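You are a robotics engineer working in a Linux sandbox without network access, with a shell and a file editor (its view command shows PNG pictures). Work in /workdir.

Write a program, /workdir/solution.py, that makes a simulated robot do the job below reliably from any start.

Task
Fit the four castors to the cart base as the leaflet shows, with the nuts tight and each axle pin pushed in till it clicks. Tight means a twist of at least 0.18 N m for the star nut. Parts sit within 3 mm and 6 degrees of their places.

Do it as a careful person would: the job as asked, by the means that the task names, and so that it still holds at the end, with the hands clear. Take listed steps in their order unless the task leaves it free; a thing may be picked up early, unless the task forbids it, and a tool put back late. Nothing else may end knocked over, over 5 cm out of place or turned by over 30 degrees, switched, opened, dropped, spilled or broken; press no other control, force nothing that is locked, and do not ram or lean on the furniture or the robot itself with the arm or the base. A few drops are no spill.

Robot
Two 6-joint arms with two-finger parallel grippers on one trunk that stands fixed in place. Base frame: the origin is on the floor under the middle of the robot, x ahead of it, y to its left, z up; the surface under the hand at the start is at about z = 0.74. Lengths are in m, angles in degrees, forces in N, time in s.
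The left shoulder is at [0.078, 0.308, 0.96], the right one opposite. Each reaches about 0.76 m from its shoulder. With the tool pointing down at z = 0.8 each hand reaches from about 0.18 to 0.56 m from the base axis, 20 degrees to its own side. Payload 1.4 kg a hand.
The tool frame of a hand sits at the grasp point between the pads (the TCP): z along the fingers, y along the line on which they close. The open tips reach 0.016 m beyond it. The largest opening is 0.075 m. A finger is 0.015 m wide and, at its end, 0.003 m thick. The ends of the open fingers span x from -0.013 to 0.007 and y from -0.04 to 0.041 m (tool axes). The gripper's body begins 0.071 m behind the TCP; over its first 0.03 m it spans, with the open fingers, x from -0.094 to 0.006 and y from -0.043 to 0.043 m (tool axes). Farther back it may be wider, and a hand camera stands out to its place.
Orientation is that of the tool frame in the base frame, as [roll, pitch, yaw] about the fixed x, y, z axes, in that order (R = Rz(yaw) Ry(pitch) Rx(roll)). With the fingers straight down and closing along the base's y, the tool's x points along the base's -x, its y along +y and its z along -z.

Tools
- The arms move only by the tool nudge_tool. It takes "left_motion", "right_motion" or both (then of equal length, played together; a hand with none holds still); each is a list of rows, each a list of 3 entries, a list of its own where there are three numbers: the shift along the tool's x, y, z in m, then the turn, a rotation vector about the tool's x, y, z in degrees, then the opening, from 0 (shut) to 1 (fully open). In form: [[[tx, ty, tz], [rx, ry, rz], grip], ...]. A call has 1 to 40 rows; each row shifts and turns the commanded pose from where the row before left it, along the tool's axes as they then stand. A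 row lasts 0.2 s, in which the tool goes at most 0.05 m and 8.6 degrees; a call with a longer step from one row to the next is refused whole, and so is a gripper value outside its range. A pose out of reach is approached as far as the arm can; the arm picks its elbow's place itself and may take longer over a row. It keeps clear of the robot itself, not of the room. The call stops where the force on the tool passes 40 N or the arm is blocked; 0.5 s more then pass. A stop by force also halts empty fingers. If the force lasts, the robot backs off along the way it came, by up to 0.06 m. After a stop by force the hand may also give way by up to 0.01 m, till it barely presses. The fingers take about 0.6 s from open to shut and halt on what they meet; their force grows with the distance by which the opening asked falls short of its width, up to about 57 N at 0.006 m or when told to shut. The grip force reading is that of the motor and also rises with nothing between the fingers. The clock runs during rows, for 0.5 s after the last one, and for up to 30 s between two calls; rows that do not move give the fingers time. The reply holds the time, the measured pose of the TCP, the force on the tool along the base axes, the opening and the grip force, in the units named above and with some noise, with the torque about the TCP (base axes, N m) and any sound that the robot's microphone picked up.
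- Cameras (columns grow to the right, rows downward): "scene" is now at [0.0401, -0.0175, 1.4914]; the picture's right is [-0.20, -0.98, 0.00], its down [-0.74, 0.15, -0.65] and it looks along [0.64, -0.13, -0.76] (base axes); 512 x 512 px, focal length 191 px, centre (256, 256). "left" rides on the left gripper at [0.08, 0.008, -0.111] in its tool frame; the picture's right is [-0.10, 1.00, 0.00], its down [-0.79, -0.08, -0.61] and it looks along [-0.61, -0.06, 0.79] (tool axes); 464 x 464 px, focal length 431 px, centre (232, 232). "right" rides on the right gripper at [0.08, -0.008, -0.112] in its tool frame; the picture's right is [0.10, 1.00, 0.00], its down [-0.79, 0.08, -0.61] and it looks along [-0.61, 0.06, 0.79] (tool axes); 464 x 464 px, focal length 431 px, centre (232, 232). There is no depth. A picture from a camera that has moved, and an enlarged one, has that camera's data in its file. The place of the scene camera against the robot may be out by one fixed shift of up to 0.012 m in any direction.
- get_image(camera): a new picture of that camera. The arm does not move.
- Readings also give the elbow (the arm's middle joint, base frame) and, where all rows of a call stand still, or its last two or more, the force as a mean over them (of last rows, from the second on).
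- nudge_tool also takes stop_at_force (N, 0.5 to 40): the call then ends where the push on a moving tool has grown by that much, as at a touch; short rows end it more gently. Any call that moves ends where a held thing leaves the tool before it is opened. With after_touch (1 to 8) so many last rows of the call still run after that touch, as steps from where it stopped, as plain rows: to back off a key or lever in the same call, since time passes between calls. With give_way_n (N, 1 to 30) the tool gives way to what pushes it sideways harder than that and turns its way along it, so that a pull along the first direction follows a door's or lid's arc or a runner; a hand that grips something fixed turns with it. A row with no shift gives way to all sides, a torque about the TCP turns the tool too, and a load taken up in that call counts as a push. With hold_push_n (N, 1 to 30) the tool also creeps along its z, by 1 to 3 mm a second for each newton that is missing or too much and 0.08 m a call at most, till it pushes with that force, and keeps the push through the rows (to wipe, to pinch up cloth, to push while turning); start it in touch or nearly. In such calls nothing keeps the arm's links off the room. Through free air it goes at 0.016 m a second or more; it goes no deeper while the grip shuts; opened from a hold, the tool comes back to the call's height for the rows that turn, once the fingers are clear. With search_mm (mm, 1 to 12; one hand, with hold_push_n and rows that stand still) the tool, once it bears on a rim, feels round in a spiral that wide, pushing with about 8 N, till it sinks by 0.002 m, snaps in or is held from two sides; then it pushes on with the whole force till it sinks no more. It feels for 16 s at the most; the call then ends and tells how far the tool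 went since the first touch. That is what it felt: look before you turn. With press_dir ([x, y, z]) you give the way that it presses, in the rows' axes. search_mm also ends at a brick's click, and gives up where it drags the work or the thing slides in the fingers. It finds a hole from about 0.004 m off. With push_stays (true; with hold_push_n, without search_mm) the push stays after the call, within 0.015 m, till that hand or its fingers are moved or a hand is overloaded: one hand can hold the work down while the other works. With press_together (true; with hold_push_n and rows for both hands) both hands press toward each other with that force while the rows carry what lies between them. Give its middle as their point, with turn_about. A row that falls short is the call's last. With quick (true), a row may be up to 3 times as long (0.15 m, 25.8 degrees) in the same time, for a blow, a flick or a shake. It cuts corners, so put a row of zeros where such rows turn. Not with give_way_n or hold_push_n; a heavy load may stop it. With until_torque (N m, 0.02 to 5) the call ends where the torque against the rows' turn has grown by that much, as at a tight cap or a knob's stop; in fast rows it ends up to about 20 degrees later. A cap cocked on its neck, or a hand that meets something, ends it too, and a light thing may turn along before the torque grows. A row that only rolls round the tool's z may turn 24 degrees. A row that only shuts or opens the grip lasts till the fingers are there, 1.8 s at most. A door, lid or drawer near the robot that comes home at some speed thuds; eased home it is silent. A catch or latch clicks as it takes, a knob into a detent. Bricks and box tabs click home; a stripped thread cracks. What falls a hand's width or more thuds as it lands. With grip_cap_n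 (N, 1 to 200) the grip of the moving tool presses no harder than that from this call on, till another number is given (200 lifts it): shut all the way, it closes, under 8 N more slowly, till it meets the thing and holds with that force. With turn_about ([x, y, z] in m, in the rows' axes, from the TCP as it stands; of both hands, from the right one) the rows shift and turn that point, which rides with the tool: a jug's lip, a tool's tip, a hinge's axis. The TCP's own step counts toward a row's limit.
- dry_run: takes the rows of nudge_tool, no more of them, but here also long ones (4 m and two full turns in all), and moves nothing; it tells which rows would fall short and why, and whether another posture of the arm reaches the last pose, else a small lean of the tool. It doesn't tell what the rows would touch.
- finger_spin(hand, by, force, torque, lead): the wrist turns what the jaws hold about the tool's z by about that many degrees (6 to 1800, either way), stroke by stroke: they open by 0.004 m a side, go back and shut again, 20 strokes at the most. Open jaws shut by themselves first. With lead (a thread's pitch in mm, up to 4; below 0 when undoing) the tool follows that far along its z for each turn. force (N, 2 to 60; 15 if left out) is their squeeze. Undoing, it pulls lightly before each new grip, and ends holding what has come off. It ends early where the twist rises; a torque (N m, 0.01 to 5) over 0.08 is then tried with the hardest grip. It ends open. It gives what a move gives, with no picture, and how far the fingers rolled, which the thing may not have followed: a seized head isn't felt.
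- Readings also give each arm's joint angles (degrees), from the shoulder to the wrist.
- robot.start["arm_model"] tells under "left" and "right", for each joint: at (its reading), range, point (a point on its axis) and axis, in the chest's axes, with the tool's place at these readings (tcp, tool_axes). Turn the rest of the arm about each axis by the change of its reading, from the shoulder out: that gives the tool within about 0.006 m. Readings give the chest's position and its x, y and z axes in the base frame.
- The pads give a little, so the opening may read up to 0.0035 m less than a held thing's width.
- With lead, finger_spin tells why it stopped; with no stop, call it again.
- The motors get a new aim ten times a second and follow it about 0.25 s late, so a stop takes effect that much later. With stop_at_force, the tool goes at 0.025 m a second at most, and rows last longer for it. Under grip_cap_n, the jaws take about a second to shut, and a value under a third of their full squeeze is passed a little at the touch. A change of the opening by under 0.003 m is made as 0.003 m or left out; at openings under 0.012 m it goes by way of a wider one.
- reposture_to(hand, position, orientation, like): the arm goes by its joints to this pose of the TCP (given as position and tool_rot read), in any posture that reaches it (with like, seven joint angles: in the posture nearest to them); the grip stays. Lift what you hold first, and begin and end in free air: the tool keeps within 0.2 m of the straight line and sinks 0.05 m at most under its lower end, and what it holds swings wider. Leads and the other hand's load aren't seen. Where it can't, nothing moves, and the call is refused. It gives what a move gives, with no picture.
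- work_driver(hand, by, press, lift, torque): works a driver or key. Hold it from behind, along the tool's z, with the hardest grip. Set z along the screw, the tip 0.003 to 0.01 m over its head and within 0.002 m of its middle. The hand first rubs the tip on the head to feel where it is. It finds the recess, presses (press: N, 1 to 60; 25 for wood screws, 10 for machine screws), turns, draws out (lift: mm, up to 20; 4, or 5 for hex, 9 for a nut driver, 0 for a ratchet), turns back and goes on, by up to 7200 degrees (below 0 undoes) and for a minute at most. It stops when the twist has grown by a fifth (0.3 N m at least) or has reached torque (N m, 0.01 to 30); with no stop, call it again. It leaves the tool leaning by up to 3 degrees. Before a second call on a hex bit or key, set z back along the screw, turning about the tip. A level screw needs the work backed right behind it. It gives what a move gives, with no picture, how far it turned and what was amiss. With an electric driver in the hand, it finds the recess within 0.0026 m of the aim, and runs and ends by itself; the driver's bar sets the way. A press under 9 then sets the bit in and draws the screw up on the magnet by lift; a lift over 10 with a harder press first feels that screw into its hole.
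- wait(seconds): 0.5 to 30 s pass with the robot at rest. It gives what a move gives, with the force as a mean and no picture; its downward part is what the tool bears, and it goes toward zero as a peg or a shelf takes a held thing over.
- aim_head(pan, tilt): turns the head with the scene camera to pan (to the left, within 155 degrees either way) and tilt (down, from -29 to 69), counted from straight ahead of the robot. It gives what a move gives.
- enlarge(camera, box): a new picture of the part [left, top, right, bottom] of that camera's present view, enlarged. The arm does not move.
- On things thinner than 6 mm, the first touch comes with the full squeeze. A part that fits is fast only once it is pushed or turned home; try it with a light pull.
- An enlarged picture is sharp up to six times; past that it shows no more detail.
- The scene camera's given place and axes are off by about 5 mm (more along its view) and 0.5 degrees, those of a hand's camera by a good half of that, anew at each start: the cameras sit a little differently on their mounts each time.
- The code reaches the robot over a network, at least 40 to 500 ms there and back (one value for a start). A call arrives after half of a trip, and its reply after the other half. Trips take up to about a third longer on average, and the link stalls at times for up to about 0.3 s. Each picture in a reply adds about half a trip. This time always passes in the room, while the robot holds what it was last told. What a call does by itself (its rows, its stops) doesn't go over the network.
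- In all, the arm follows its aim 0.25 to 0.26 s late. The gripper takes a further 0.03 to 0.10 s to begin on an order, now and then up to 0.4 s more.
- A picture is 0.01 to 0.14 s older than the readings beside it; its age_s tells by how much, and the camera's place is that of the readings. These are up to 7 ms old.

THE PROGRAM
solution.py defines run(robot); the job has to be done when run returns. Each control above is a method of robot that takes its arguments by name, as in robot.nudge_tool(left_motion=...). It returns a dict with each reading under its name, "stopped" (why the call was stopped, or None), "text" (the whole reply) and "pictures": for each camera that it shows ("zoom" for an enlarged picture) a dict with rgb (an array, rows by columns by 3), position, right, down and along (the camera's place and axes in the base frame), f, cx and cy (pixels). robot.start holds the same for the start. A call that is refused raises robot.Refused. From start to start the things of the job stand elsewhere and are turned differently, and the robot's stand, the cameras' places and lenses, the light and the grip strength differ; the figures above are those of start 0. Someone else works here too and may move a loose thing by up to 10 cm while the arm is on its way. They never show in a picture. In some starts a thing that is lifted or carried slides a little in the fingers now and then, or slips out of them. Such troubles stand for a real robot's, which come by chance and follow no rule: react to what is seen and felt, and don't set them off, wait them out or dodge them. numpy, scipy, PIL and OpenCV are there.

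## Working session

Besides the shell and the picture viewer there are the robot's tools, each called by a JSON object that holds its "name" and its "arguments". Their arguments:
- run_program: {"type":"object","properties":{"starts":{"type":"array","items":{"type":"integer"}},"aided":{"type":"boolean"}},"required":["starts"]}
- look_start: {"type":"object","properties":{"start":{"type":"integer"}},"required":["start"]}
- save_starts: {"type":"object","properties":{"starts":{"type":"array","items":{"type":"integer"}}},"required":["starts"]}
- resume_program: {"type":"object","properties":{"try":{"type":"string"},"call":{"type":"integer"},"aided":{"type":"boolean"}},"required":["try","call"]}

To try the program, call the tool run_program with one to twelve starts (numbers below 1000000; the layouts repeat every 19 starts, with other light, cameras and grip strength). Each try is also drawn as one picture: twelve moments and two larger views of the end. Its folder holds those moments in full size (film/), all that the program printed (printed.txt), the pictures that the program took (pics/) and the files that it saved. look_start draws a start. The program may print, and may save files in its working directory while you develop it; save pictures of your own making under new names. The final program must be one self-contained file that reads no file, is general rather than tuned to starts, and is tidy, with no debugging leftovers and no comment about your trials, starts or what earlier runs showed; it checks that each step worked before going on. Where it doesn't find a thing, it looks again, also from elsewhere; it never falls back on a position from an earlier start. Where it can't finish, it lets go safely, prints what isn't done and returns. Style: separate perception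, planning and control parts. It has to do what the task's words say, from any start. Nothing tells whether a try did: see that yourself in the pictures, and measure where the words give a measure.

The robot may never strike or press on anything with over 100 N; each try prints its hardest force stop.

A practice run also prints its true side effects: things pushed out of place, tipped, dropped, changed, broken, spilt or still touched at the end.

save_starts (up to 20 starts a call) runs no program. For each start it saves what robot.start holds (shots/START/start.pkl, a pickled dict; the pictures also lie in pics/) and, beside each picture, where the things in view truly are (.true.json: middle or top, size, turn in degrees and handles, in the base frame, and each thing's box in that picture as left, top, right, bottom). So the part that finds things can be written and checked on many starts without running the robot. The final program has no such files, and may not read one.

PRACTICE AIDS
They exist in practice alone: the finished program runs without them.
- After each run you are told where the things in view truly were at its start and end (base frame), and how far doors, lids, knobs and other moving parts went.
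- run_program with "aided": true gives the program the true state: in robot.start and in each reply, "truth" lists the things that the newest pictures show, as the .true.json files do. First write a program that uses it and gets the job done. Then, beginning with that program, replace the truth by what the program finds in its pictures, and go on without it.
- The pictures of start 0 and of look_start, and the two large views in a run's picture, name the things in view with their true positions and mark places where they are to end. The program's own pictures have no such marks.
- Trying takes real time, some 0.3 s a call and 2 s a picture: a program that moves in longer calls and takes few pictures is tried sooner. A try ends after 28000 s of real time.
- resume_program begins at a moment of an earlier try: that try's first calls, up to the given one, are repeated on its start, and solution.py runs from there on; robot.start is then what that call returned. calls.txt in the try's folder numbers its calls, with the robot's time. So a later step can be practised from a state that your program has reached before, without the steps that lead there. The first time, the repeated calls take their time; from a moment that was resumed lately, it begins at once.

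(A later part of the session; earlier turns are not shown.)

```bash
cd /workdir; cat src/p6_arm.py
```

```text
# ---------------------------------------------------------------- control: one arm

def drive(motions, **options):
    """Plays the rows of one arm, or of both together; tells whether all of them ran."""
    robot, count = next((arm.robot, len(rows)) for arm, rows in motions.items())
    for first in range(0, count, 40):
        reply = robot.nudge_tool(**{arm.hand + "_motion": rows[first:first + 40] for arm, rows in motions.items()}, **options)
        stopped = reply["stopped"] or "now the measured" in reply["text"] or "out of reach" in reply["text"]
        for arm in motions:
            arm.note(reply)
            if stopped:
                arm.aim, arm.astray = arm.read, arm.astray or "until_torque" not in options
        HEARD(reply)
        if stopped:
            return False
    return True


class Arm:
    """Moves a tool to true poses, making up for the joints' offsets and friction."""
    FULL_GAP = .075
    STRIDE, TWIST = .035, 7.5 * DEG                    # the most that one row moves
    STIFFNESS = np.array([80, 80, 80, 14, 10, 10])     # of the joints, in N m a radian

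    def __init__(self, robot, hand, tool):
        self.robot, self.hand, self.tool, self.chain = robot, hand, tool, tool.chain
        self.note(robot.start)
        self.aim, self.opening = self.read, min(self.gap, self.FULL_GAP)
        self.grip, self.parked, self.astray = None, False, False

    def note(self, reply):
        self.read, self.gap = read_pose(reply, self.hand), reply[self.hand + "_finger_gap"]
        self.twist, self.text = reply[self.hand + "_wrist_torque"][2], reply["text"]
        self.tool.q, self.posture = self.chain.inverse(self.read), list(reply[self.hand + "_joint angles"])

    def resume(self):
        """After a stop it is not known what the joints are told; in free air, this tells them anew."""
        aim = self.chain.forward(self.joints(self.tool.T))
        angles = Rotation.from_matrix(aim[:3, :3]).as_euler("xyz", degrees=True)
        with suppress(self.robot.Refused):
            self.note(self.robot.reposture_to(hand=self.hand, position=aim[:3, 3].tolist(), orientation=angles.tolist(), like=self.posture))
            self.aim, self.astray = aim, False
            DEBUG("resumed", (self.chain.inverse(aim) - self.tool.q) / DEG)

    def joints(self, T):
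        """The readings at which the tool is truly at T, or as near as the joints allow."""
        return np.clip(self.chain.inverse(T, 9 * DEG) - self.tool.offset, self.chain.LOW + DEG, self.chain.HIGH - DEG)

    def rows(self, poses, openings=None):
        self.parked, rows = False, []
        for T, opening in zip(poses, [self.opening] * len(poses) if openings is None else openings):
            step = inv(self.aim) @ T
            rows.append([step[:3, 3].tolist(), (log_rot(step[:3, :3]) / DEG).tolist(), float(opening / self.FULL_GAP)])
            self.aim, self.opening = T, opening
        return rows

    def play(self, poses, openings=None, **options):
        """Commands a pose for each row; tells whether all rows ran."""
        return drive({self: self.rows(poses, openings)}, **options)

    def paced(self, start, joints, stride):
        """Evenly timed poses along a path of joint angles."""
        joints = np.r_[start[None], np.reshape(joints, (-1, 6))]
        poses = self.chain.forward(joints)
        steps = np.array([difference(a, b) for a, b in zip(poses[1:], poses)])
        time = np.r_[0, np.cumsum(np.maximum(np.linalg.norm(steps[:, :3], axis=1) / stride,
                                             np.linalg.norm(steps[:, 3:], axis=1) / self.TWIST) + 1e-9)]
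        ticks = np.linspace(0, time[-1], int(time[-1]) + 2)[1:]
        return list(self.chain.forward(np.array([np.interp(ticks, time, column) for column in joints.T]).T))

    def follow(self, *stretches, stride=STRIDE, **options):
        """Goes along each run of true poses in turn, pausing for a row between them."""
        rows, at = [], self.chain.inverse(self.aim)
        for poses in stretches:
            joints = self.joints(poses)
            rows += rows[-1:] + self.paced(at, joints, stride)
            at = joints[-1]
        return self.play(rows, **options)

    def slide(self, T, stride=STRIDE):
        """Goes straight to a pose near by."""
        return self.follow(line(self.tool.T, T), stride=stride)

    def set_gap(self, gap, rows=4):
        return self.play([self.aim] * rows, [min(gap, self.FULL_GAP)] * rows)

    def nudge(self, change):
        """Changes the commanded joint angles by a little."""
        aim = self.chain.inverse(self.aim)
        return self.play(self.paced(aim, aim + change, .008))

    def short_of(self, goal, direction):
        return (self.tool.T[:3, 3] - goal[:3, 3]) @ direction

    def home_in(self, goal):
        for _ in range(4):
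            if np.linalg.norm(difference(self.tool.T, goal) / spread(2, 3)) > 1:
                self.nudge(.8 * (self.joints(goal) - self.tool.q))

    def swing(self, poses, pause=0, stride=STRIDE, **options):
        """Goes along true poses, the first of which is where the tool is meant to be now, keeping the command's lead."""
        joints, aim = self.joints(poses), self.chain.inverse(self.aim)
        rows = self.paced(aim, joints[1:] + aim - joints[0], stride)
        return self.play(rows + rows[-1:] * pause, **options)

    def glide(self, goal, direction, start, end, step=4 * MM, lag=5 * MM):
        """Closes in on a goal along a line, from one distance to another, in short steps that each correct the last.

        Every joint keeps moving one way, so its friction stays the same. It ends early where the tool is
        held back by the lag. Gives the distance that is left."""
        distances = np.linspace(start, end, max(1, round(abs(start - end) / step)) + 1)
        wanted = self.joints(backed(goal, distances[:, None], direction))
        stuck, held_back = np.zeros(6), max(0, self.short_of(goal, direction) - start)
        for k in range(1, len(distances)):
            before = self.tool.q
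            error, ahead = wanted[k - 1] - before, wanted[k] - wanted[k - 1]
            still = np.abs(ahead) < .08 * DEG
            ran = self.nudge(ahead + np.where(still, .7, max(.35, .8 / k)) * error + stuck * still * np.sign(error) * .08 * DEG)
            error = wanted[k] - self.tool.q
            stuck = (np.abs(self.tool.q - before) < .07 * DEG) & (np.abs(error) > .08 * DEG)
            left = self.short_of(goal, direction)
            DEBUG("  glide %.1f left %.1f" % (distances[k] / MM, left / MM), difference(self.tool.T, backed(goal, left, direction)) / spread(1, 1))
            if not ran or left - distances[k] > lag + held_back:
                break
        return self.short_of(goal, direction)

    def feed(self, goal, direction, enough, feel, lag):
        """Feeds a held part on to a goal, with the command about the lag ahead of it at the most.

        Where the part is held back it is steered to each of the sideways offsets in turn. Ends with the push taken off."""
        across = np.linalg.svd(direction[None])[2][1:]
        asked, mark, aside, most = self.short_of(goal, direction), np.inf, np.zeros(2), lag + 8 * MM
        for _ in range(len(feel) + 40):
            left = self.short_of(goal, direction)
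            if left < mark - 3 * MM:
                mark, offsets = left, iter(feel)
            step = np.clip(min(asked, left + 2 * MM) - (left - lag), 0, 3 * MM)
            if left < enough and (left - asked > 2.5 * MM or left < -2 * MM):
                break
            held_back = step < MM
            aside, lag = (next(offsets, None), min(lag + .4 * MM, most)) if held_back else (.7 * aside, lag)
            if aside is None:
                break
            level = backed(shift(*aside @ across) @ goal, left, direction)
            here, ahead = self.joints(np.array([level, backed(level, -step, direction)]))
            asked = min(asked, left + 2 * MM) - step
            if not self.nudge((.9 if held_back else .4) * (here - self.tool.q) + ahead - here):
                return
            DEBUG("  feed %.1f left %.1f" % (asked / MM, self.short_of(goal, direction) / MM), aside / MM, difference(self.tool.T, backed(goal, self.short_of(goal, direction), direction)) / spread(1, 1))
        here, back = self.joints(np.array([self.tool.T, backed(self.tool.T, .8 * (self.short_of(goal, direction) - asked), direction)]))
        self.nudge(back - here)

    def push(self, goal, direction, enough, lag, step, sways=np.eye(4)[None]):
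        """Pushes a held part straight on to a goal, with the command the lag ahead of it at the most.

        Where the part is held back, the command leads in each joint by as much as that joint gives, so that the
        push stays straight. With each step the tool goes through the sways. Ends with the push taken off."""
        def level(ahead=0.):
            return backed(goal, self.short_of(goal, direction) - ahead, direction)

        left = asked = self.short_of(goal, direction)
        lead = self.chain.inverse(self.aim) - .7 * self.tool.q - .3 * self.joints(level())
        while left > enough and left - asked < lag - MM and asked > -lag:
            asked = max(min(asked, left) - step, left - lag)
            torques = direction @ self.chain.jacobian(self.tool.q)[:3]
            give = torques / self.STIFFNESS / (torques ** 2 / self.STIFFNESS).sum()
            straight = min(left - asked, 4 * MM)
            joints = lead + self.joints(sways @ level(straight)) - (left - asked - straight) * give
            if not self.play(self.paced(self.chain.inverse(self.aim), joints[0], .008) + list(self.chain.forward(joints[1:]))):
                break
            left = self.short_of(goal, direction)
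            lead += .5 * (len(sways) > 1) * (self.joints(level()) - self.tool.q)
            DEBUG("  push %.1f left %.1f" % (asked / MM, left / MM), difference(self.tool.T, level()) / spread(1, 1))
        else:
            self.nudge(lead + self.joints(level()) - self.chain.inverse(self.aim))
        return self.short_of(goal, direction)

    def seek(self, direction):
        """Has the robot feel for a hole with the tip of what is held, against the direction; tells whether it sank in."""
        if self.play([self.aim] * 5, hold_push_n=3, search_mm=4, press_dir=(-direction @ self.aim[:3, :3]).tolist()):
            self.play([backed(self.aim, creep, direction) for creep in (.015, .03)])
        self.aim, self.astray = self.read, True
        return "it sank" in self.text
```

```bash
cd /workdir; sed -n 1,300p src/p7_job.py
```

```text
# ---------------------------------------------------------------- control: the job

def feeling(*radii):
    """Sideways offsets with which a part that is held back feels for its place."""
    return [np.zeros(2)] * 3 + [spot[:2] * MM for radius in radii for spot in lathe([(radius, 0)], sides=6)]


FEELS = dict(pad=feeling(1.5, 3), fork=feeling(1.5, 3), nut=feeling(.8, 1.5), wheel=feeling(1.5))
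LAGS = dict(pad=5 * MM, fork=5 * MM, nut=4 * MM, wheel=8 * MM)                          # how hard a part is fed
ENOUGH = dict(pad=1.5 * MM, fork=1.5 * MM, nut=2 * MM, wheel=2 * MM, pin=6.5 * MM)      # how near counts as gone in
PIN_AIMS = np.outer((.2, 2), UP) * MM   # a pin is offered at these heights in turn, as its tip sinks once it has missed
PIN_CAUGHT = 13 * MM                # with no more than this to go, a pin is through the near cheek
WOBBLE = pose(exp_rot(np.r_[np.zeros((1, 3)), lathe([(3.5, 0)], 0, sides=10), np.zeros((2, 3))] * DEG))
THREAD_PITCH = 1 * MM
PIN_HOME_GAP = (PIN_HEAD + CHEEK + CATCH) * MM


class Job:
    def __init__(self, robot):
        self.world = World(robot, {hand: Chain(robot.start, hand) for hand in HANDS})
        self.planner = Planner(self.world)
        self.arms = {hand: Arm(robot, hand, self.world.tools[hand]) for hand in HANDS}
        self.effort, self.refusals = Counter(), Counter()
        self.chosen, self.setback = None, Trouble("it took too many goes")

    # -- getting about

    def look(self, arm, sought=None):
        hidden = sought in self.world.loose() and not self.world.sees(arm.hand, arm.tool.T, sought)
        return self.world.look(arm.hand, arm.gap, None if hidden else sought)

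    def watch(self, arm, thing):
        """Looks at a thing that has to be there for the work to go on."""
        scores = self.look(arm, thing)
        if thing and thing.lost:
            raise Trouble("the %s is no longer where it was" % thing.kind)
        return scores

    def travel(self, arm, goal, gap=None):
        """Takes the tool to a pose over everything in the way, with the other arm drawn back."""
        for other in self.arms.values():
            if other is not arm:
                self.park(other)
        self.carry(arm, goal, gap)

    def carry(self, arm, goal, gap=None):
        start = arm.tool.T
        way = self.planner.way(arm.hand, goal, max(arm.gap, gap or 0))
        if way[0, 2, 3] > start[2, 3] + 5 * MM and not arm.follow(line(start, way[0])):
            raise Trouble("the hand was stopped as it rose")
        if arm.astray:
            arm.resume()
        arm.opening = arm.opening if gap is None else gap
        if not arm.follow(way, line(way[-1], goal), stride=.025 if self.world.held(arm.hand) else arm.STRIDE):
            if np.linalg.norm(difference(arm.tool.T, goal) / spread(32, 10)) > 1:
                raise Trouble("the hand was stopped on its way")
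            arm.resume()

    def park(self, arm):
        if arm.parked:
            return
        azimuth = (40 if arm.hand == "left" else -35) * DEG
        goal = pose(hanging(azimuth), np.r_[arm.chain.root[:2] + .14 * np.array([np.cos(azimuth), np.sin(azimuth)]), .94])
        if self.world.board.lost:
            arm.follow(arm.chain.between(arm.tool.T, goal, np.linspace(0, 1, 21)))
        else:
            self.carry(arm, goal)
        arm.parked = True

    def survey(self):
        for arm in self.arms.values():
            self.park(arm)
        scores = self.world.survey()
        DEBUG("survey", " ".join("%s:%.2f" % (t.kind, s) for t, s in scores.items()), "lost", [p.kind for p in self.world.parts if p.lost])
        return scores

    def visit(self, point, part=None, nearest=.18):
        """Takes a hand camera to where it sees a place well; gives the arm."""
        hand, goal = self.planner.vantage(point, part, nearest)
        self.travel(self.arms[hand], goal, None if self.world.held(hand) else .07)
        return self.arms[hand]

    def sight(self, part):
        self.watch(self.visit(part.middle, part), part)
        part.sighted = True

    def hunt(self, part):
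        """Looks for a lost part with the hand cameras: where it was or seemed to be, then all over the table."""
        world, visited = self.world, []
        last = part.middle if part.parent else world.board.middle
        leads = [last] + [point for kind, point, _ in world.mirages if kind == part.kind] + world.leads.get(part.kind, [])
        rest = sorted(world.grid((-.12, .12), np.arange(-.5, .51, .2)), key=lambda p: np.linalg.norm(p - last))
        for point, nearest in [(p, .18) for p in leads] + [(p, .26) for p in rest]:
            if all(np.linalg.norm(point - other) > .03 for other in visited):
                visited.append(point)
                with suppress(Trouble):
                    if self.look(self.visit(point, None, nearest), part)[part]:
                        return
        part.misses += 1
        world.forget_misses(part.kind)
        raise Trouble("a %s is nowhere to be seen" % part.kind)

    def close_in(self, arm, goal, direction, end=0., sought=None):
        """Runs up along a line to a distance from a goal, which is measured anew on the way."""
        if not arm.slide(backed(goal(), end + RUN_UP, direction), .015):
            raise Trouble("the hand was stopped as it came near")
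        before = goal()
        arm.glide(before, direction, end + RUN_UP, end + RUN_UP / 2)
        self.watch(arm, sought)
        if np.linalg.norm(difference(goal(), before) / spread(10, 15)) > 1:
            if sought in self.world.loose():
                sought.sighted = False
            raise Trouble("things look different from near by")
        return arm.glide(goal(), direction, end + RUN_UP / 2, end)

    def hover(self, arm, part, over, gap):
        """Brings the fingers to a pose over a loose part; tells whether they are there and the part is where it was."""
        before = part.T
        if not part.sighted and not self.world.sees(arm.hand, over, part):
            return self.sight(part)
        self.travel(arm, over, gap)
        self.watch(arm, part)
        if not part.sighted:
            return self.sight(part)
        DEBUG("hover change", difference(nearest_like(part.kind, part.T, before), before) / spread(1, 1))
        return alike(part.kind, part.T, before)

    def withdraw(self, arm, gap):
        arm.set_gap(gap)
        arm.slide(backed(arm.tool.T, .045))

    # -- bringing things within reach

    def rake(self, part, hand, gap, behind, way):
        """Draws a part nearer with the tips of the fingers."""
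        arm, planned = self.arms[hand], part.middle
        if not self.hover(arm, part, backed(behind, .045, UP), gap):
            return

        def goal():
            return shift(*part.middle - planned) @ behind

        self.close_in(arm, goal, UP, sought=part)
        length, outward = min(np.linalg.norm(way), .11), -way / np.linalg.norm(way)
        short = arm.glide(backed(goal(), -length, outward), outward, length, 0, .01, .015)
        self.world.lay(part, backed(part.T, min(0, short + 6 * MM - length), outward), 8, 10)
        clear = backed(arm.tool.T, 6 * MM, outward + UP)
        arm.follow(line(arm.tool.T, clear), line(clear, backed(clear, .06, UP)))
        self.look(arm, part)

    def pull_base(self, goal):
        """Takes the base by its two near pegs and slides it to a pose."""
        base, grips = self.world.base, self.planner.base_handles()
        arms = {self.arms[hand]: grip for hand, grip in grips.items()}
        for arm, grip in arms.items():
            self.carry(arm, backed(base.T @ grip.T, .07), .035)
            self.watch(arm, self.world.base)
        for arm, grip in arms.items():
            self.close_in(arm, lambda: base.T @ grip.T, UP, sought=base)
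        drive({arm: arm.rows([arm.aim] * 5, [0] * 5) for arm in arms})
        DEBUG("base gaps", [arm.gap / MM for arm in arms])
        if all(arm.gap > 2 * MM for arm in arms):
            held = {arm: inv(base.T) @ arm.tool.T for arm in arms}
            for T in list(line(base.T, goal)) + [goal] * 2:
                aims = {arm: arm.chain.inverse(arm.aim) + .7 * (arm.joints(T @ held[arm]) - arm.tool.q) for arm in arms}
                if not drive({arm: arm.rows(line(arm.aim, arm.chain.forward(aims[arm]))[1::2]) for arm in arms}):
                    break
            drive({arm: arm.rows(line(arm.aim, arm.read)[1::2]) for arm in arms})
            seen = [arm.tool.T @ inv(held[arm]) @ grip.T for arm, grip in arms.items()]
            was = [base.T @ grip.T for grip in arms.values()]
            R = turn("z", heading(seen[0][:3, 3] - seen[1][:3, 3]) - heading(was[0][:3, 3] - was[1][:3, 3]))
            move = (np.mean(seen, 0)[:3, 3] - R @ np.mean(was, 0)[:3, 3]) * (1, 1, 0)
            self.world.lay(base, pose(R, move) @ base.T, 4, 2)
        drive({arm: arm.rows([arm.aim] * 3, [.035] * 3) for arm in arms})
        for arm in arms:
            arm.slide(backed(arm.tool.T, .06, UP))
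        for arm in arms:
            self.watch(arm, self.world.base)
        DEBUG("dragged", difference(base.T, goal) / spread(1, 1))

    def bring_base(self):
        """Pulls the base to where the hands reach all of its corners; tells whether it is there already."""
        base, planner = self.world.base, self.planner
        if base.lost:
            self.survey()
        goal = planner.base_goal()
        DEBUG("base", base.T[:2, 3], planner.base_cost(base.T), "goal", goal[:2, 3], planner.base_cost(goal))
        if planner.base_cost(base.T) < planner.base_cost(goal) + 1.5:
            return True
        self.pull_base(goal)

    # -- taking and leaving parts

    def fetch(self, site):
        """Takes up a part for a site, or does something that brings one within reach."""
        world = self.world
        lost = [p for p in world.parts if p.kind == site.kind and p.lost]
        if lost and not (self.chosen in world.loose() and self.chosen.sighted):
            self.survey()
        parts = sorted((p for p in world.loose() if p.kind == site.kind), key=lambda p: (p is not self.chosen, p.T[0, 3]))
        if self.chosen in lost and self.chosen.lost or not parts:
            part, self.chosen = self.chosen if self.chosen in lost else lost[0], None
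            self.hunt(part)
            self.chosen = part
        else:
            self.obtain(parts, site)

    def obtain(self, parts, site):
        """Takes up the first of the parts that has a way to the site; failing that, works toward one."""
        planner = self.planner
        for part in parts:
            pick = planner.pick(part, site)
            if pick:
                self.chosen = part
                return self.take(part, pick)
        for part in parts:
            self.chosen = part
            if not part.sighted:
                return self.sight(part)
            sweep = planner.sweep(part)
            pick = None if sweep and part.kind == "pad" and self.world.is_level(part, part.T) else planner.grab(part)
            if pick:
                return self.take(part, pick, 1.)
            sweep = sweep or planner.stretch(part)
            if sweep:
                return self.rake(part, *sweep)
            blocker = planner.blocker(part)
            if blocker:
                return self.take(*blocker, 1.)
            part.sighted = False
        self.survey()
        raise Trouble("no %s can be got at" % site.kind)

    def take(self, part, pick, wear=0.):
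        """Takes up a part; the wear makes the same grip dearer next time even if it works."""
        arm, grip, planned = self.arms[pick.hand], pick.grip, part.T
        if not self.hover(arm, part, backed(part.T @ pick.before, .055), grip.opening):
            return
        self.planner.failures[part, grip.key] += wear

        def found():
            return nearest_like(part.kind, part.T, planned)

        short = self.close_in(arm, lambda: found() @ pick.before, way_out(found() @ pick.before), sought=part)
        if short < 6 * MM:
            arm.set_gap(0, 5)
        DEBUG("gripped", part.kind, "gap %.1f short %.1f" % (arm.gap / MM, short / MM))
        tool, gripped = arm.tool.T, grip.holds(arm.gap)
        slack = (inv(tool) @ found() @ pick.before)[:3, 3] * (1, 0, 1)
        arm.grip = grip.closed(arm.gap)
        if not (gripped and arm.slide(backed(tool, .045), .012) and arm.tool.T[2, 3] > tool[2, 3] + 8 * MM):
            if arm.gap < 2 * MM:
                self.world.miss(part, True)
            self.withdraw(arm, grip.opening)
            self.planner.failures[part, grip.key] += 1
            part.loosen(spread((4, 4, 0), (0, 0, 8)))
            part.sighted = False
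            raise Trouble("the fingers did not get hold of the %s" % part.kind)
        part.put(arm.tool.T @ shift(*slack) @ inv(pick.after) @ inv(found()) @ part.T, arm.tool, spread((1.2, .4, 1.2), (2, swing_of(part), 2)))
        part.score, part.misses = SURE, 0
        self.world.forget_misses(part.kind)

    def check_hold(self, arm, part):
        if not arm.grip.holds(arm.gap):
            self.world.lose(part)
            arm.set_gap(arm.grip.opening)
            raise Trouble("the %s slipped out" % part.kind)

    def deliver(self, arm, part, site):
        """Takes a held part to the site, or to a place on its way there or out of the way."""
        self.check_hold(arm, part)
        seen = self.look(arm)[part] > CLEAR[part.kind]
        DEBUG("held", part.kind, "%.2f" % part.score, "gap %.1f" % (arm.gap / MM), "vs grip", difference(nearest_like(part.kind, part.local, inv(arm.grip.T)), inv(arm.grip.T)) / spread(1, 1))
        drop = seen and part.kind == site.kind and self.planner.drop(part, site, arm.hand, arm.grip, True)
        if drop and drop.final:
            self.planner.failures[site, arm.hand, arm.grip.key] += 2
            if self.enter(arm, part, site, drop):
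                return self.release(arm, part, site)
            drop = self.planner.drop(part, site, arm.hand, arm.grip, False)
        self.put_down(arm, part, drop or self.planner.unload(part, arm.hand, arm.grip))

    def put_down(self, arm, part, drop):
        world = self.world
        place, planned = inv(world.board.T) @ drop.goal, part.local

        def goal():
            return drop.tool_pose(part, world.board.T @ place)

        self.travel(arm, backed(goal(), RUN_UP + 5 * MM, UP))
        self.check_hold(arm, part)
        self.look(arm)
        if not alike(part.kind, part.local, planned):
            return
        arm.glide(goal(), UP, RUN_UP, 2 * MM)
        arm.feed(goal(), UP, 2.5 * MM, 2 * feeling(), 8 * MM)
        self.check_hold(arm, part)
        T = part.T
        arm.set_gap(arm.grip.opening)
```

```bash
cd /workdir; sed -n 300,562p src/p7_job.py
```

```text
        arm.set_gap(arm.grip.opening)
        world.lay(part, world.lying(part.kind, nearest_like(part.kind, drop.goal, T)[:3, :3], apply(T, part.shape.centre)))
        arm.slide(backed(arm.tool.T, .045))
        self.look(arm, part)

    # -- fitting parts

    def next_aim(self, site):
        """Where a part is offered from above: right over its place, or all round it once it has been refused twice."""
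        count = self.refusals[site]
        return turn("z", 137.5 * DEG * count)[:, 0] * np.linalg.norm(FEELS[site.kind][3]) * (count > 1)

    def enter(self, arm, part, site, drop):
        """Brings a held part to its site and into it; tells whether it went in."""
        direction, sideways = way_in(site), part.kind == "pin"
        gate = GATES[part.kind] + (4 if sideways else 2) * MM
        aim, planned, start = np.zeros(3), part.local, gate + RUN_UP + 8 * MM * sideways

        def goal():
            return backed(drop.tool_pose(part, release_pose(site)), 1, aim)

        def inspect(sought=None):
            self.check_hold(arm, part)
            self.look(arm, sought)
            return (part.T[:3, 3] - release_pose(site)[:3, 3]) @ direction

        self.travel(arm, backed(backed(goal(), start, direction), 15 * MM, UP))
        for aim in PIN_AIMS if sideways else (self.next_aim(site) for _ in range(3)):
            self.check_hold(arm, part)
            if arm.astray:
                arm.resume()
            scores = self.watch(arm, self.world.base)
            if site.under and not site.under.checked and scores.get(site.under.part, 1) < CLEAR[site.under.kind]:
                self.recheck(site.under)
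                raise Trouble("the %s had to be checked" % site.under.kind)
            if not alike(part.kind, part.local, planned):
                break
            if sideways:
                arm.slide(backed(goal(), start, direction), .015)
            self.close_in(arm, goal, direction, gate)
            inspect()
            DEBUG("gate", part.kind, aim / MM, site.misfit(part.T)[0] / MM, "%.1f" % (site.misfit(part.T)[1] / DEG), TRUE(part, site))
            for _ in range(1 if sideways else 2):
                if sideways:
                    self.thread(arm, site, goal())
                else:
                    arm.feed(goal(), direction, ENOUGH[part.kind], FEELS[part.kind], LAGS[part.kind])
                left = inspect(self.world.base if sideways else None)
                DEBUG("entered", part.kind, "left %.1f" % (left / MM), site.misfit(part.T)[0] / MM, "%.1f" % (site.misfit(part.T)[1] / DEG), TRUE(part, site))
                if left < ENOUGH[part.kind] and not self.world.base.lost:
                    return True
            self.refusals[site] += 1
            back = backed(arm.tool.T, start - left, direction)
            arm.swing(np.r_[arm.tool.T[None], line(arm.tool.T, back)], stride=.012)
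            arm.slide(backed(back, 15 * MM, UP))
        self.check_hold(arm, part)
        return False

    def thread(self, arm, site, goal):
        """Finds the hole in the near cheek with a held pin, and works the pin on into the wheel."""
        direction = way_in(site)
        if arm.push(goal, direction, PIN_CAUGHT - 2 * MM, 10 * MM, 3 * MM) < PIN_CAUGHT or arm.seek(direction):
            arm.push(goal, direction, 0, 44 * MM, 9 * MM, site.T @ WOBBLE @ inv(site.T))
        self.world.base.loosen(spread((4, 1, 0), (0, 0, 1.5)))

    def release(self, arm, part, site):
        """Lets go of a part that has gone in, and sees that it stays there."""
        T = part.T
        arm.set_gap(arm.grip.opening)
        site.part = part.put(T if part.kind == "pin" else nearest_like(part.kind, release_pose(site), T), site.parent, spread(1.2, 2))
        arm.slide(backed(arm.tool.T, .045))
        score, (offset, angle) = self.look(arm).get(part), site.misfit(part.T)
        DEBUG("placed", part.kind, score, offset / MM, "%.1f" % (angle / DEG))
        site.done = part.kind in ("pad", "fork", "wheel")
        for other in self.world.loose():
            other.sighted = False
        if site.done and score is not None and (score < CLEAR[part.kind] or np.linalg.norm(offset) > 2.8 * MM or angle > 4 * DEG):
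            self.undo(site, score > CLEAR[part.kind])

    def undo(self, site, seen):
        """Takes note that a part is not in its place after all."""
        self.chosen, site.part, site.done = site.part, None, False
        self.world.lay(self.chosen, self.chosen.T).loosen(spread(1, 2))
        self.chosen.lost = not seen
        raise Trouble("the %s does not sit in its place" % site.kind)

    def recheck(self, site):
        """Takes a good look at a fitted part that may have been knocked out of its place."""
        score = self.watch(self.visit(site.part.middle, site.part), self.world.base).get(site.part, 1)
        DEBUG("doubted", site.kind, site.corner, score)
        site.checked = score > CLEAR[site.kind]
        if not site.checked:
            self.undo(site, False)

    def tighten(self, site):
        """Runs a nut down its stud, stroke by stroke, and tightens it."""
        nut, (hand, grip, first, last) = site.part, self.planner.arc(site)
        arm, height = self.arms[hand], site.misfit(nut.T)[0][2]

        def at(angle, drop=0.):
            return backed(site.T @ pose(turn("z", angle)) @ grip.T, height - np.asarray(drop)[..., None], UP)

        def turned():
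            return np.pi / 2 - wrap(heading((grip.T @ inv(at(first)) @ arm.tool.T @ inv(grip.T))[:3, 0]) + np.pi / 2)

        def measure():
            nut.put(backed(nearest_like("nut", site.T, nut.T), height, UP), self.world.base, 0)
            if self.look(arm, nut)[nut] < CLEAR["nut"]:
                self.withdraw(arm, grip.opening)
                self.watch(arm, self.world.base)
                if self.look(arm, nut)[nut] < CLEAR["nut"]:
                    self.undo(site, False)
                raise Trouble("the nut was not in sight")
            if site.misfit(nut.T)[0][2] < -3 * MM:   # only upside down do its lobes come so low
                nut.put(nut.T @ shift(z=22 * MM) @ HALF_TURNS["x"], self.world.base, 0)
                self.withdraw(arm, grip.opening)
                self.undo(site, True)
            DEBUG("nut height %.1f seen" % (height / MM), site.misfit(nut.T)[0] / MM)
            return np.clip(site.misfit(nut.T)[0][2], 0, NUT_PROUD)

        self.travel(arm, backed(at(first), .045), grip.opening)
        self.watch(arm, self.world.base)
        height = measure()
        self.close_in(arm, lambda: at(first), way_out(at(first)))
        angles, lead = np.linspace(first, last, 13), (first - last) / (2 * np.pi) * THREAD_PITCH
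        for stroke in range(int(2 * NUT_PROUD / lead)):
            if stroke % 3 == 2:
                height = (height + measure()) / 2
            arm.home_in(at(first))
            arm.set_gap(0, 3)
            press = 4 * MM * (height > NUT_PROUD - MM)
            DEBUG("stroke", stroke, "gap %.1f" % (arm.gap / MM), difference(arm.tool.T, at(first)) / spread(1, 1))
            drops = np.minimum(np.linspace(0, 4, 13), 1) * press + np.linspace(0, lead, 13)
            free = arm.swing(at(angles, drops), until_torque=.3)
            DEBUG("  end", free, "turned %.0f" % (turned() / DEG), "twist", arm.twist, "u6 %.2f" % ((arm.chain.inverse(arm.aim) - arm.tool.q)[5] / DEG), difference(arm.tool.T, at(first - turned(), lead)) / spread(1, 1))
            height = max(0, height - turned() / (2 * np.pi) * THREAD_PITCH)
            if not free and self.wrench(arm, at, first - turned()):
                self.withdraw(arm, grip.opening)
                site.done = measure() < 1.5 * MM
                return
            arm.set_gap(grip.opening, 3)
            arm.swing(at(np.linspace(last if free else first - turned(), first, 13), np.linspace(press * free, 0, 13)))
        self.withdraw(arm, grip.opening)
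        raise Trouble("the nut does not get tight")

    @staticmethod
    def wrench(arm, at, angle):
        """Turns a nut that has come to its seat a little further; tells whether it then takes enough twist."""
        twists, step = [], 3 * DEG
        for k in range(7):
            arm.swing(at(angle - step * np.array([k, k + 1])), pause=2)
            twists.append(arm.twist)
            DEBUG("  wrench", arm.twist, "u", (arm.chain.inverse(arm.aim) - arm.tool.q) / DEG)
            if k > 2 and np.mean(twists[-2:]) > .42:
                break
        arm.play([arm.read] * 2)
        return np.mean(twists[-2:]) > .3

    def squeeze(self, site):
        """Presses a pin home between the fingers, against the catch on the far cheek."""
        fork, pin = site.parent, site.part
        proud = np.clip(-site.misfit(pin.T)[0][0], 0, PIN_PROUD + ENOUGH["pin"])
        hand, grip = self.planner.choose(fork.T @ shift(y=proud / 2), SQUEEZES, without=[pin])
        arm = self.arms[hand]

        def goal(out=proud):
            return fork.T @ shift(y=out / 2) @ grip.T

        self.travel(arm, backed(goal(), .045), grip.opening)
        self.watch(arm, self.world.base)
        self.close_in(arm, goal, way_out(goal()))
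        outs = np.r_[np.arange(proud + 6 * MM, MM, -3.2 * MM), -2 * MM, -15 * MM, [-PIN_HOME_GAP] * 3]
        joints = arm.joints(np.array([goal(out) for out in outs.clip(0, proud)]))
        arm.play(arm.chain.forward(arm.chain.inverse(arm.aim) + joints - joints[0]), PIN_HOME_GAP + outs)
        gap, clicked = arm.gap, "snap" in arm.text
        DEBUG("squeezed gap %.1f" % (gap / MM), clicked)
        self.withdraw(arm, min(gap + 20 * MM, grip.opening))
        if gap < PIN_HOME_GAP - 6 * MM and not clicked:
            if self.look(arm).get(pin, 0) < CLEAR["pin"]:
                self.undo(site, False)
            raise Trouble("the fingers missed the pin")
        pin.put(backed(nearest_like("pin", site.T, pin.T), max(0, gap - PIN_HOME_GAP), way_in(site)), fork, spread(.5, 1))
        site.done = clicked or gap < PIN_HOME_GAP + .5 * MM

    # -- the whole

    def advance(self, site):
        """Does the next thing that a site needs; tells whether it is done."""
        world = self.world
        holding = [(arm, world.held(hand)) for hand, arm in self.arms.items() if world.held(hand)]
        if world.base.lost:
            self.survey()
        elif holding:
            self.deliver(*holding[0], site)
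        elif site.part is None:
            self.fetch(site)
        else:
            (self.tighten if site.kind == "nut" else self.squeeze)(site)
        return site.done

    def review(self, kind):
        """Looks over the work after a step."""
        scores = self.survey()
        for site in self.world.sites:
            if site.kind == kind and kind not in ("nut", "pin") and scores.get(site.part, 1) < .45:
                self.recheck(site)

    def todo(self):
        """The open sites of the first step that has any, the far ones first."""
        sites, middle = [s for s in self.world.sites if not s.done], self.world.base.T[0, 3]
        return sorted((s for s in sites if s.kind == sites[0].kind), key=lambda s: (s.T[0, 3] < middle, s.T[1, 3]))

    def prepare(self):
        for _ in range(8):
            try:
                if self.bring_base():
                    return
            except Trouble as trouble:
                DEBUG("TROUBLE", trouble)
                self.setback = trouble
        if self.world.base.lost:
            raise self.setback

    def assemble(self):
        """Works through the sites, turning to another of the same step where one makes trouble."""
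        while self.todo():
            todo = self.todo()
            site = min(todo, key=lambda s: self.effort[s] // 24)
            if self.effort[site] > 64 or sum(self.effort.values()) > 300:
                raise self.setback
            self.effort[site] += 1
            try:
                if self.advance(site) and len(todo) == 1:
                    self.review(site.kind)
            except Trouble as trouble:
                DEBUG("TROUBLE", trouble)
                self.setback = trouble
                self.effort[site] += 3

    def stand_down(self):
        """Puts down whatever is still held, and draws both hands back."""
        for hand, arm in self.arms.items():
            for _ in range(3):
                with suppress(Trouble, self.world.robot.Refused):
                    part = self.world.held(hand)
                    if part:
                        self.put_down(arm, part, self.planner.unload(part, hand, arm.grip))
                    elif not arm.parked:
                        arm.set_gap(max(arm.opening, min(arm.gap + 10 * MM, arm.FULL_GAP)))
                        self.park(arm)


def run(robot):
    job = Job(robot)
    try:
        job.prepare()
        job.assemble()
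    except (Trouble, robot.Refused) as trouble:
        missing = Counter(site.kind for site in job.world.sites if not site.done)
        print("Gave up: %s. Not fitted: %s." % (trouble, ", ".join("%d x %s" % (n, kind) for kind, n in missing.items())))
    else:
        print("All four castors are fitted.")
    job.stand_down()
```

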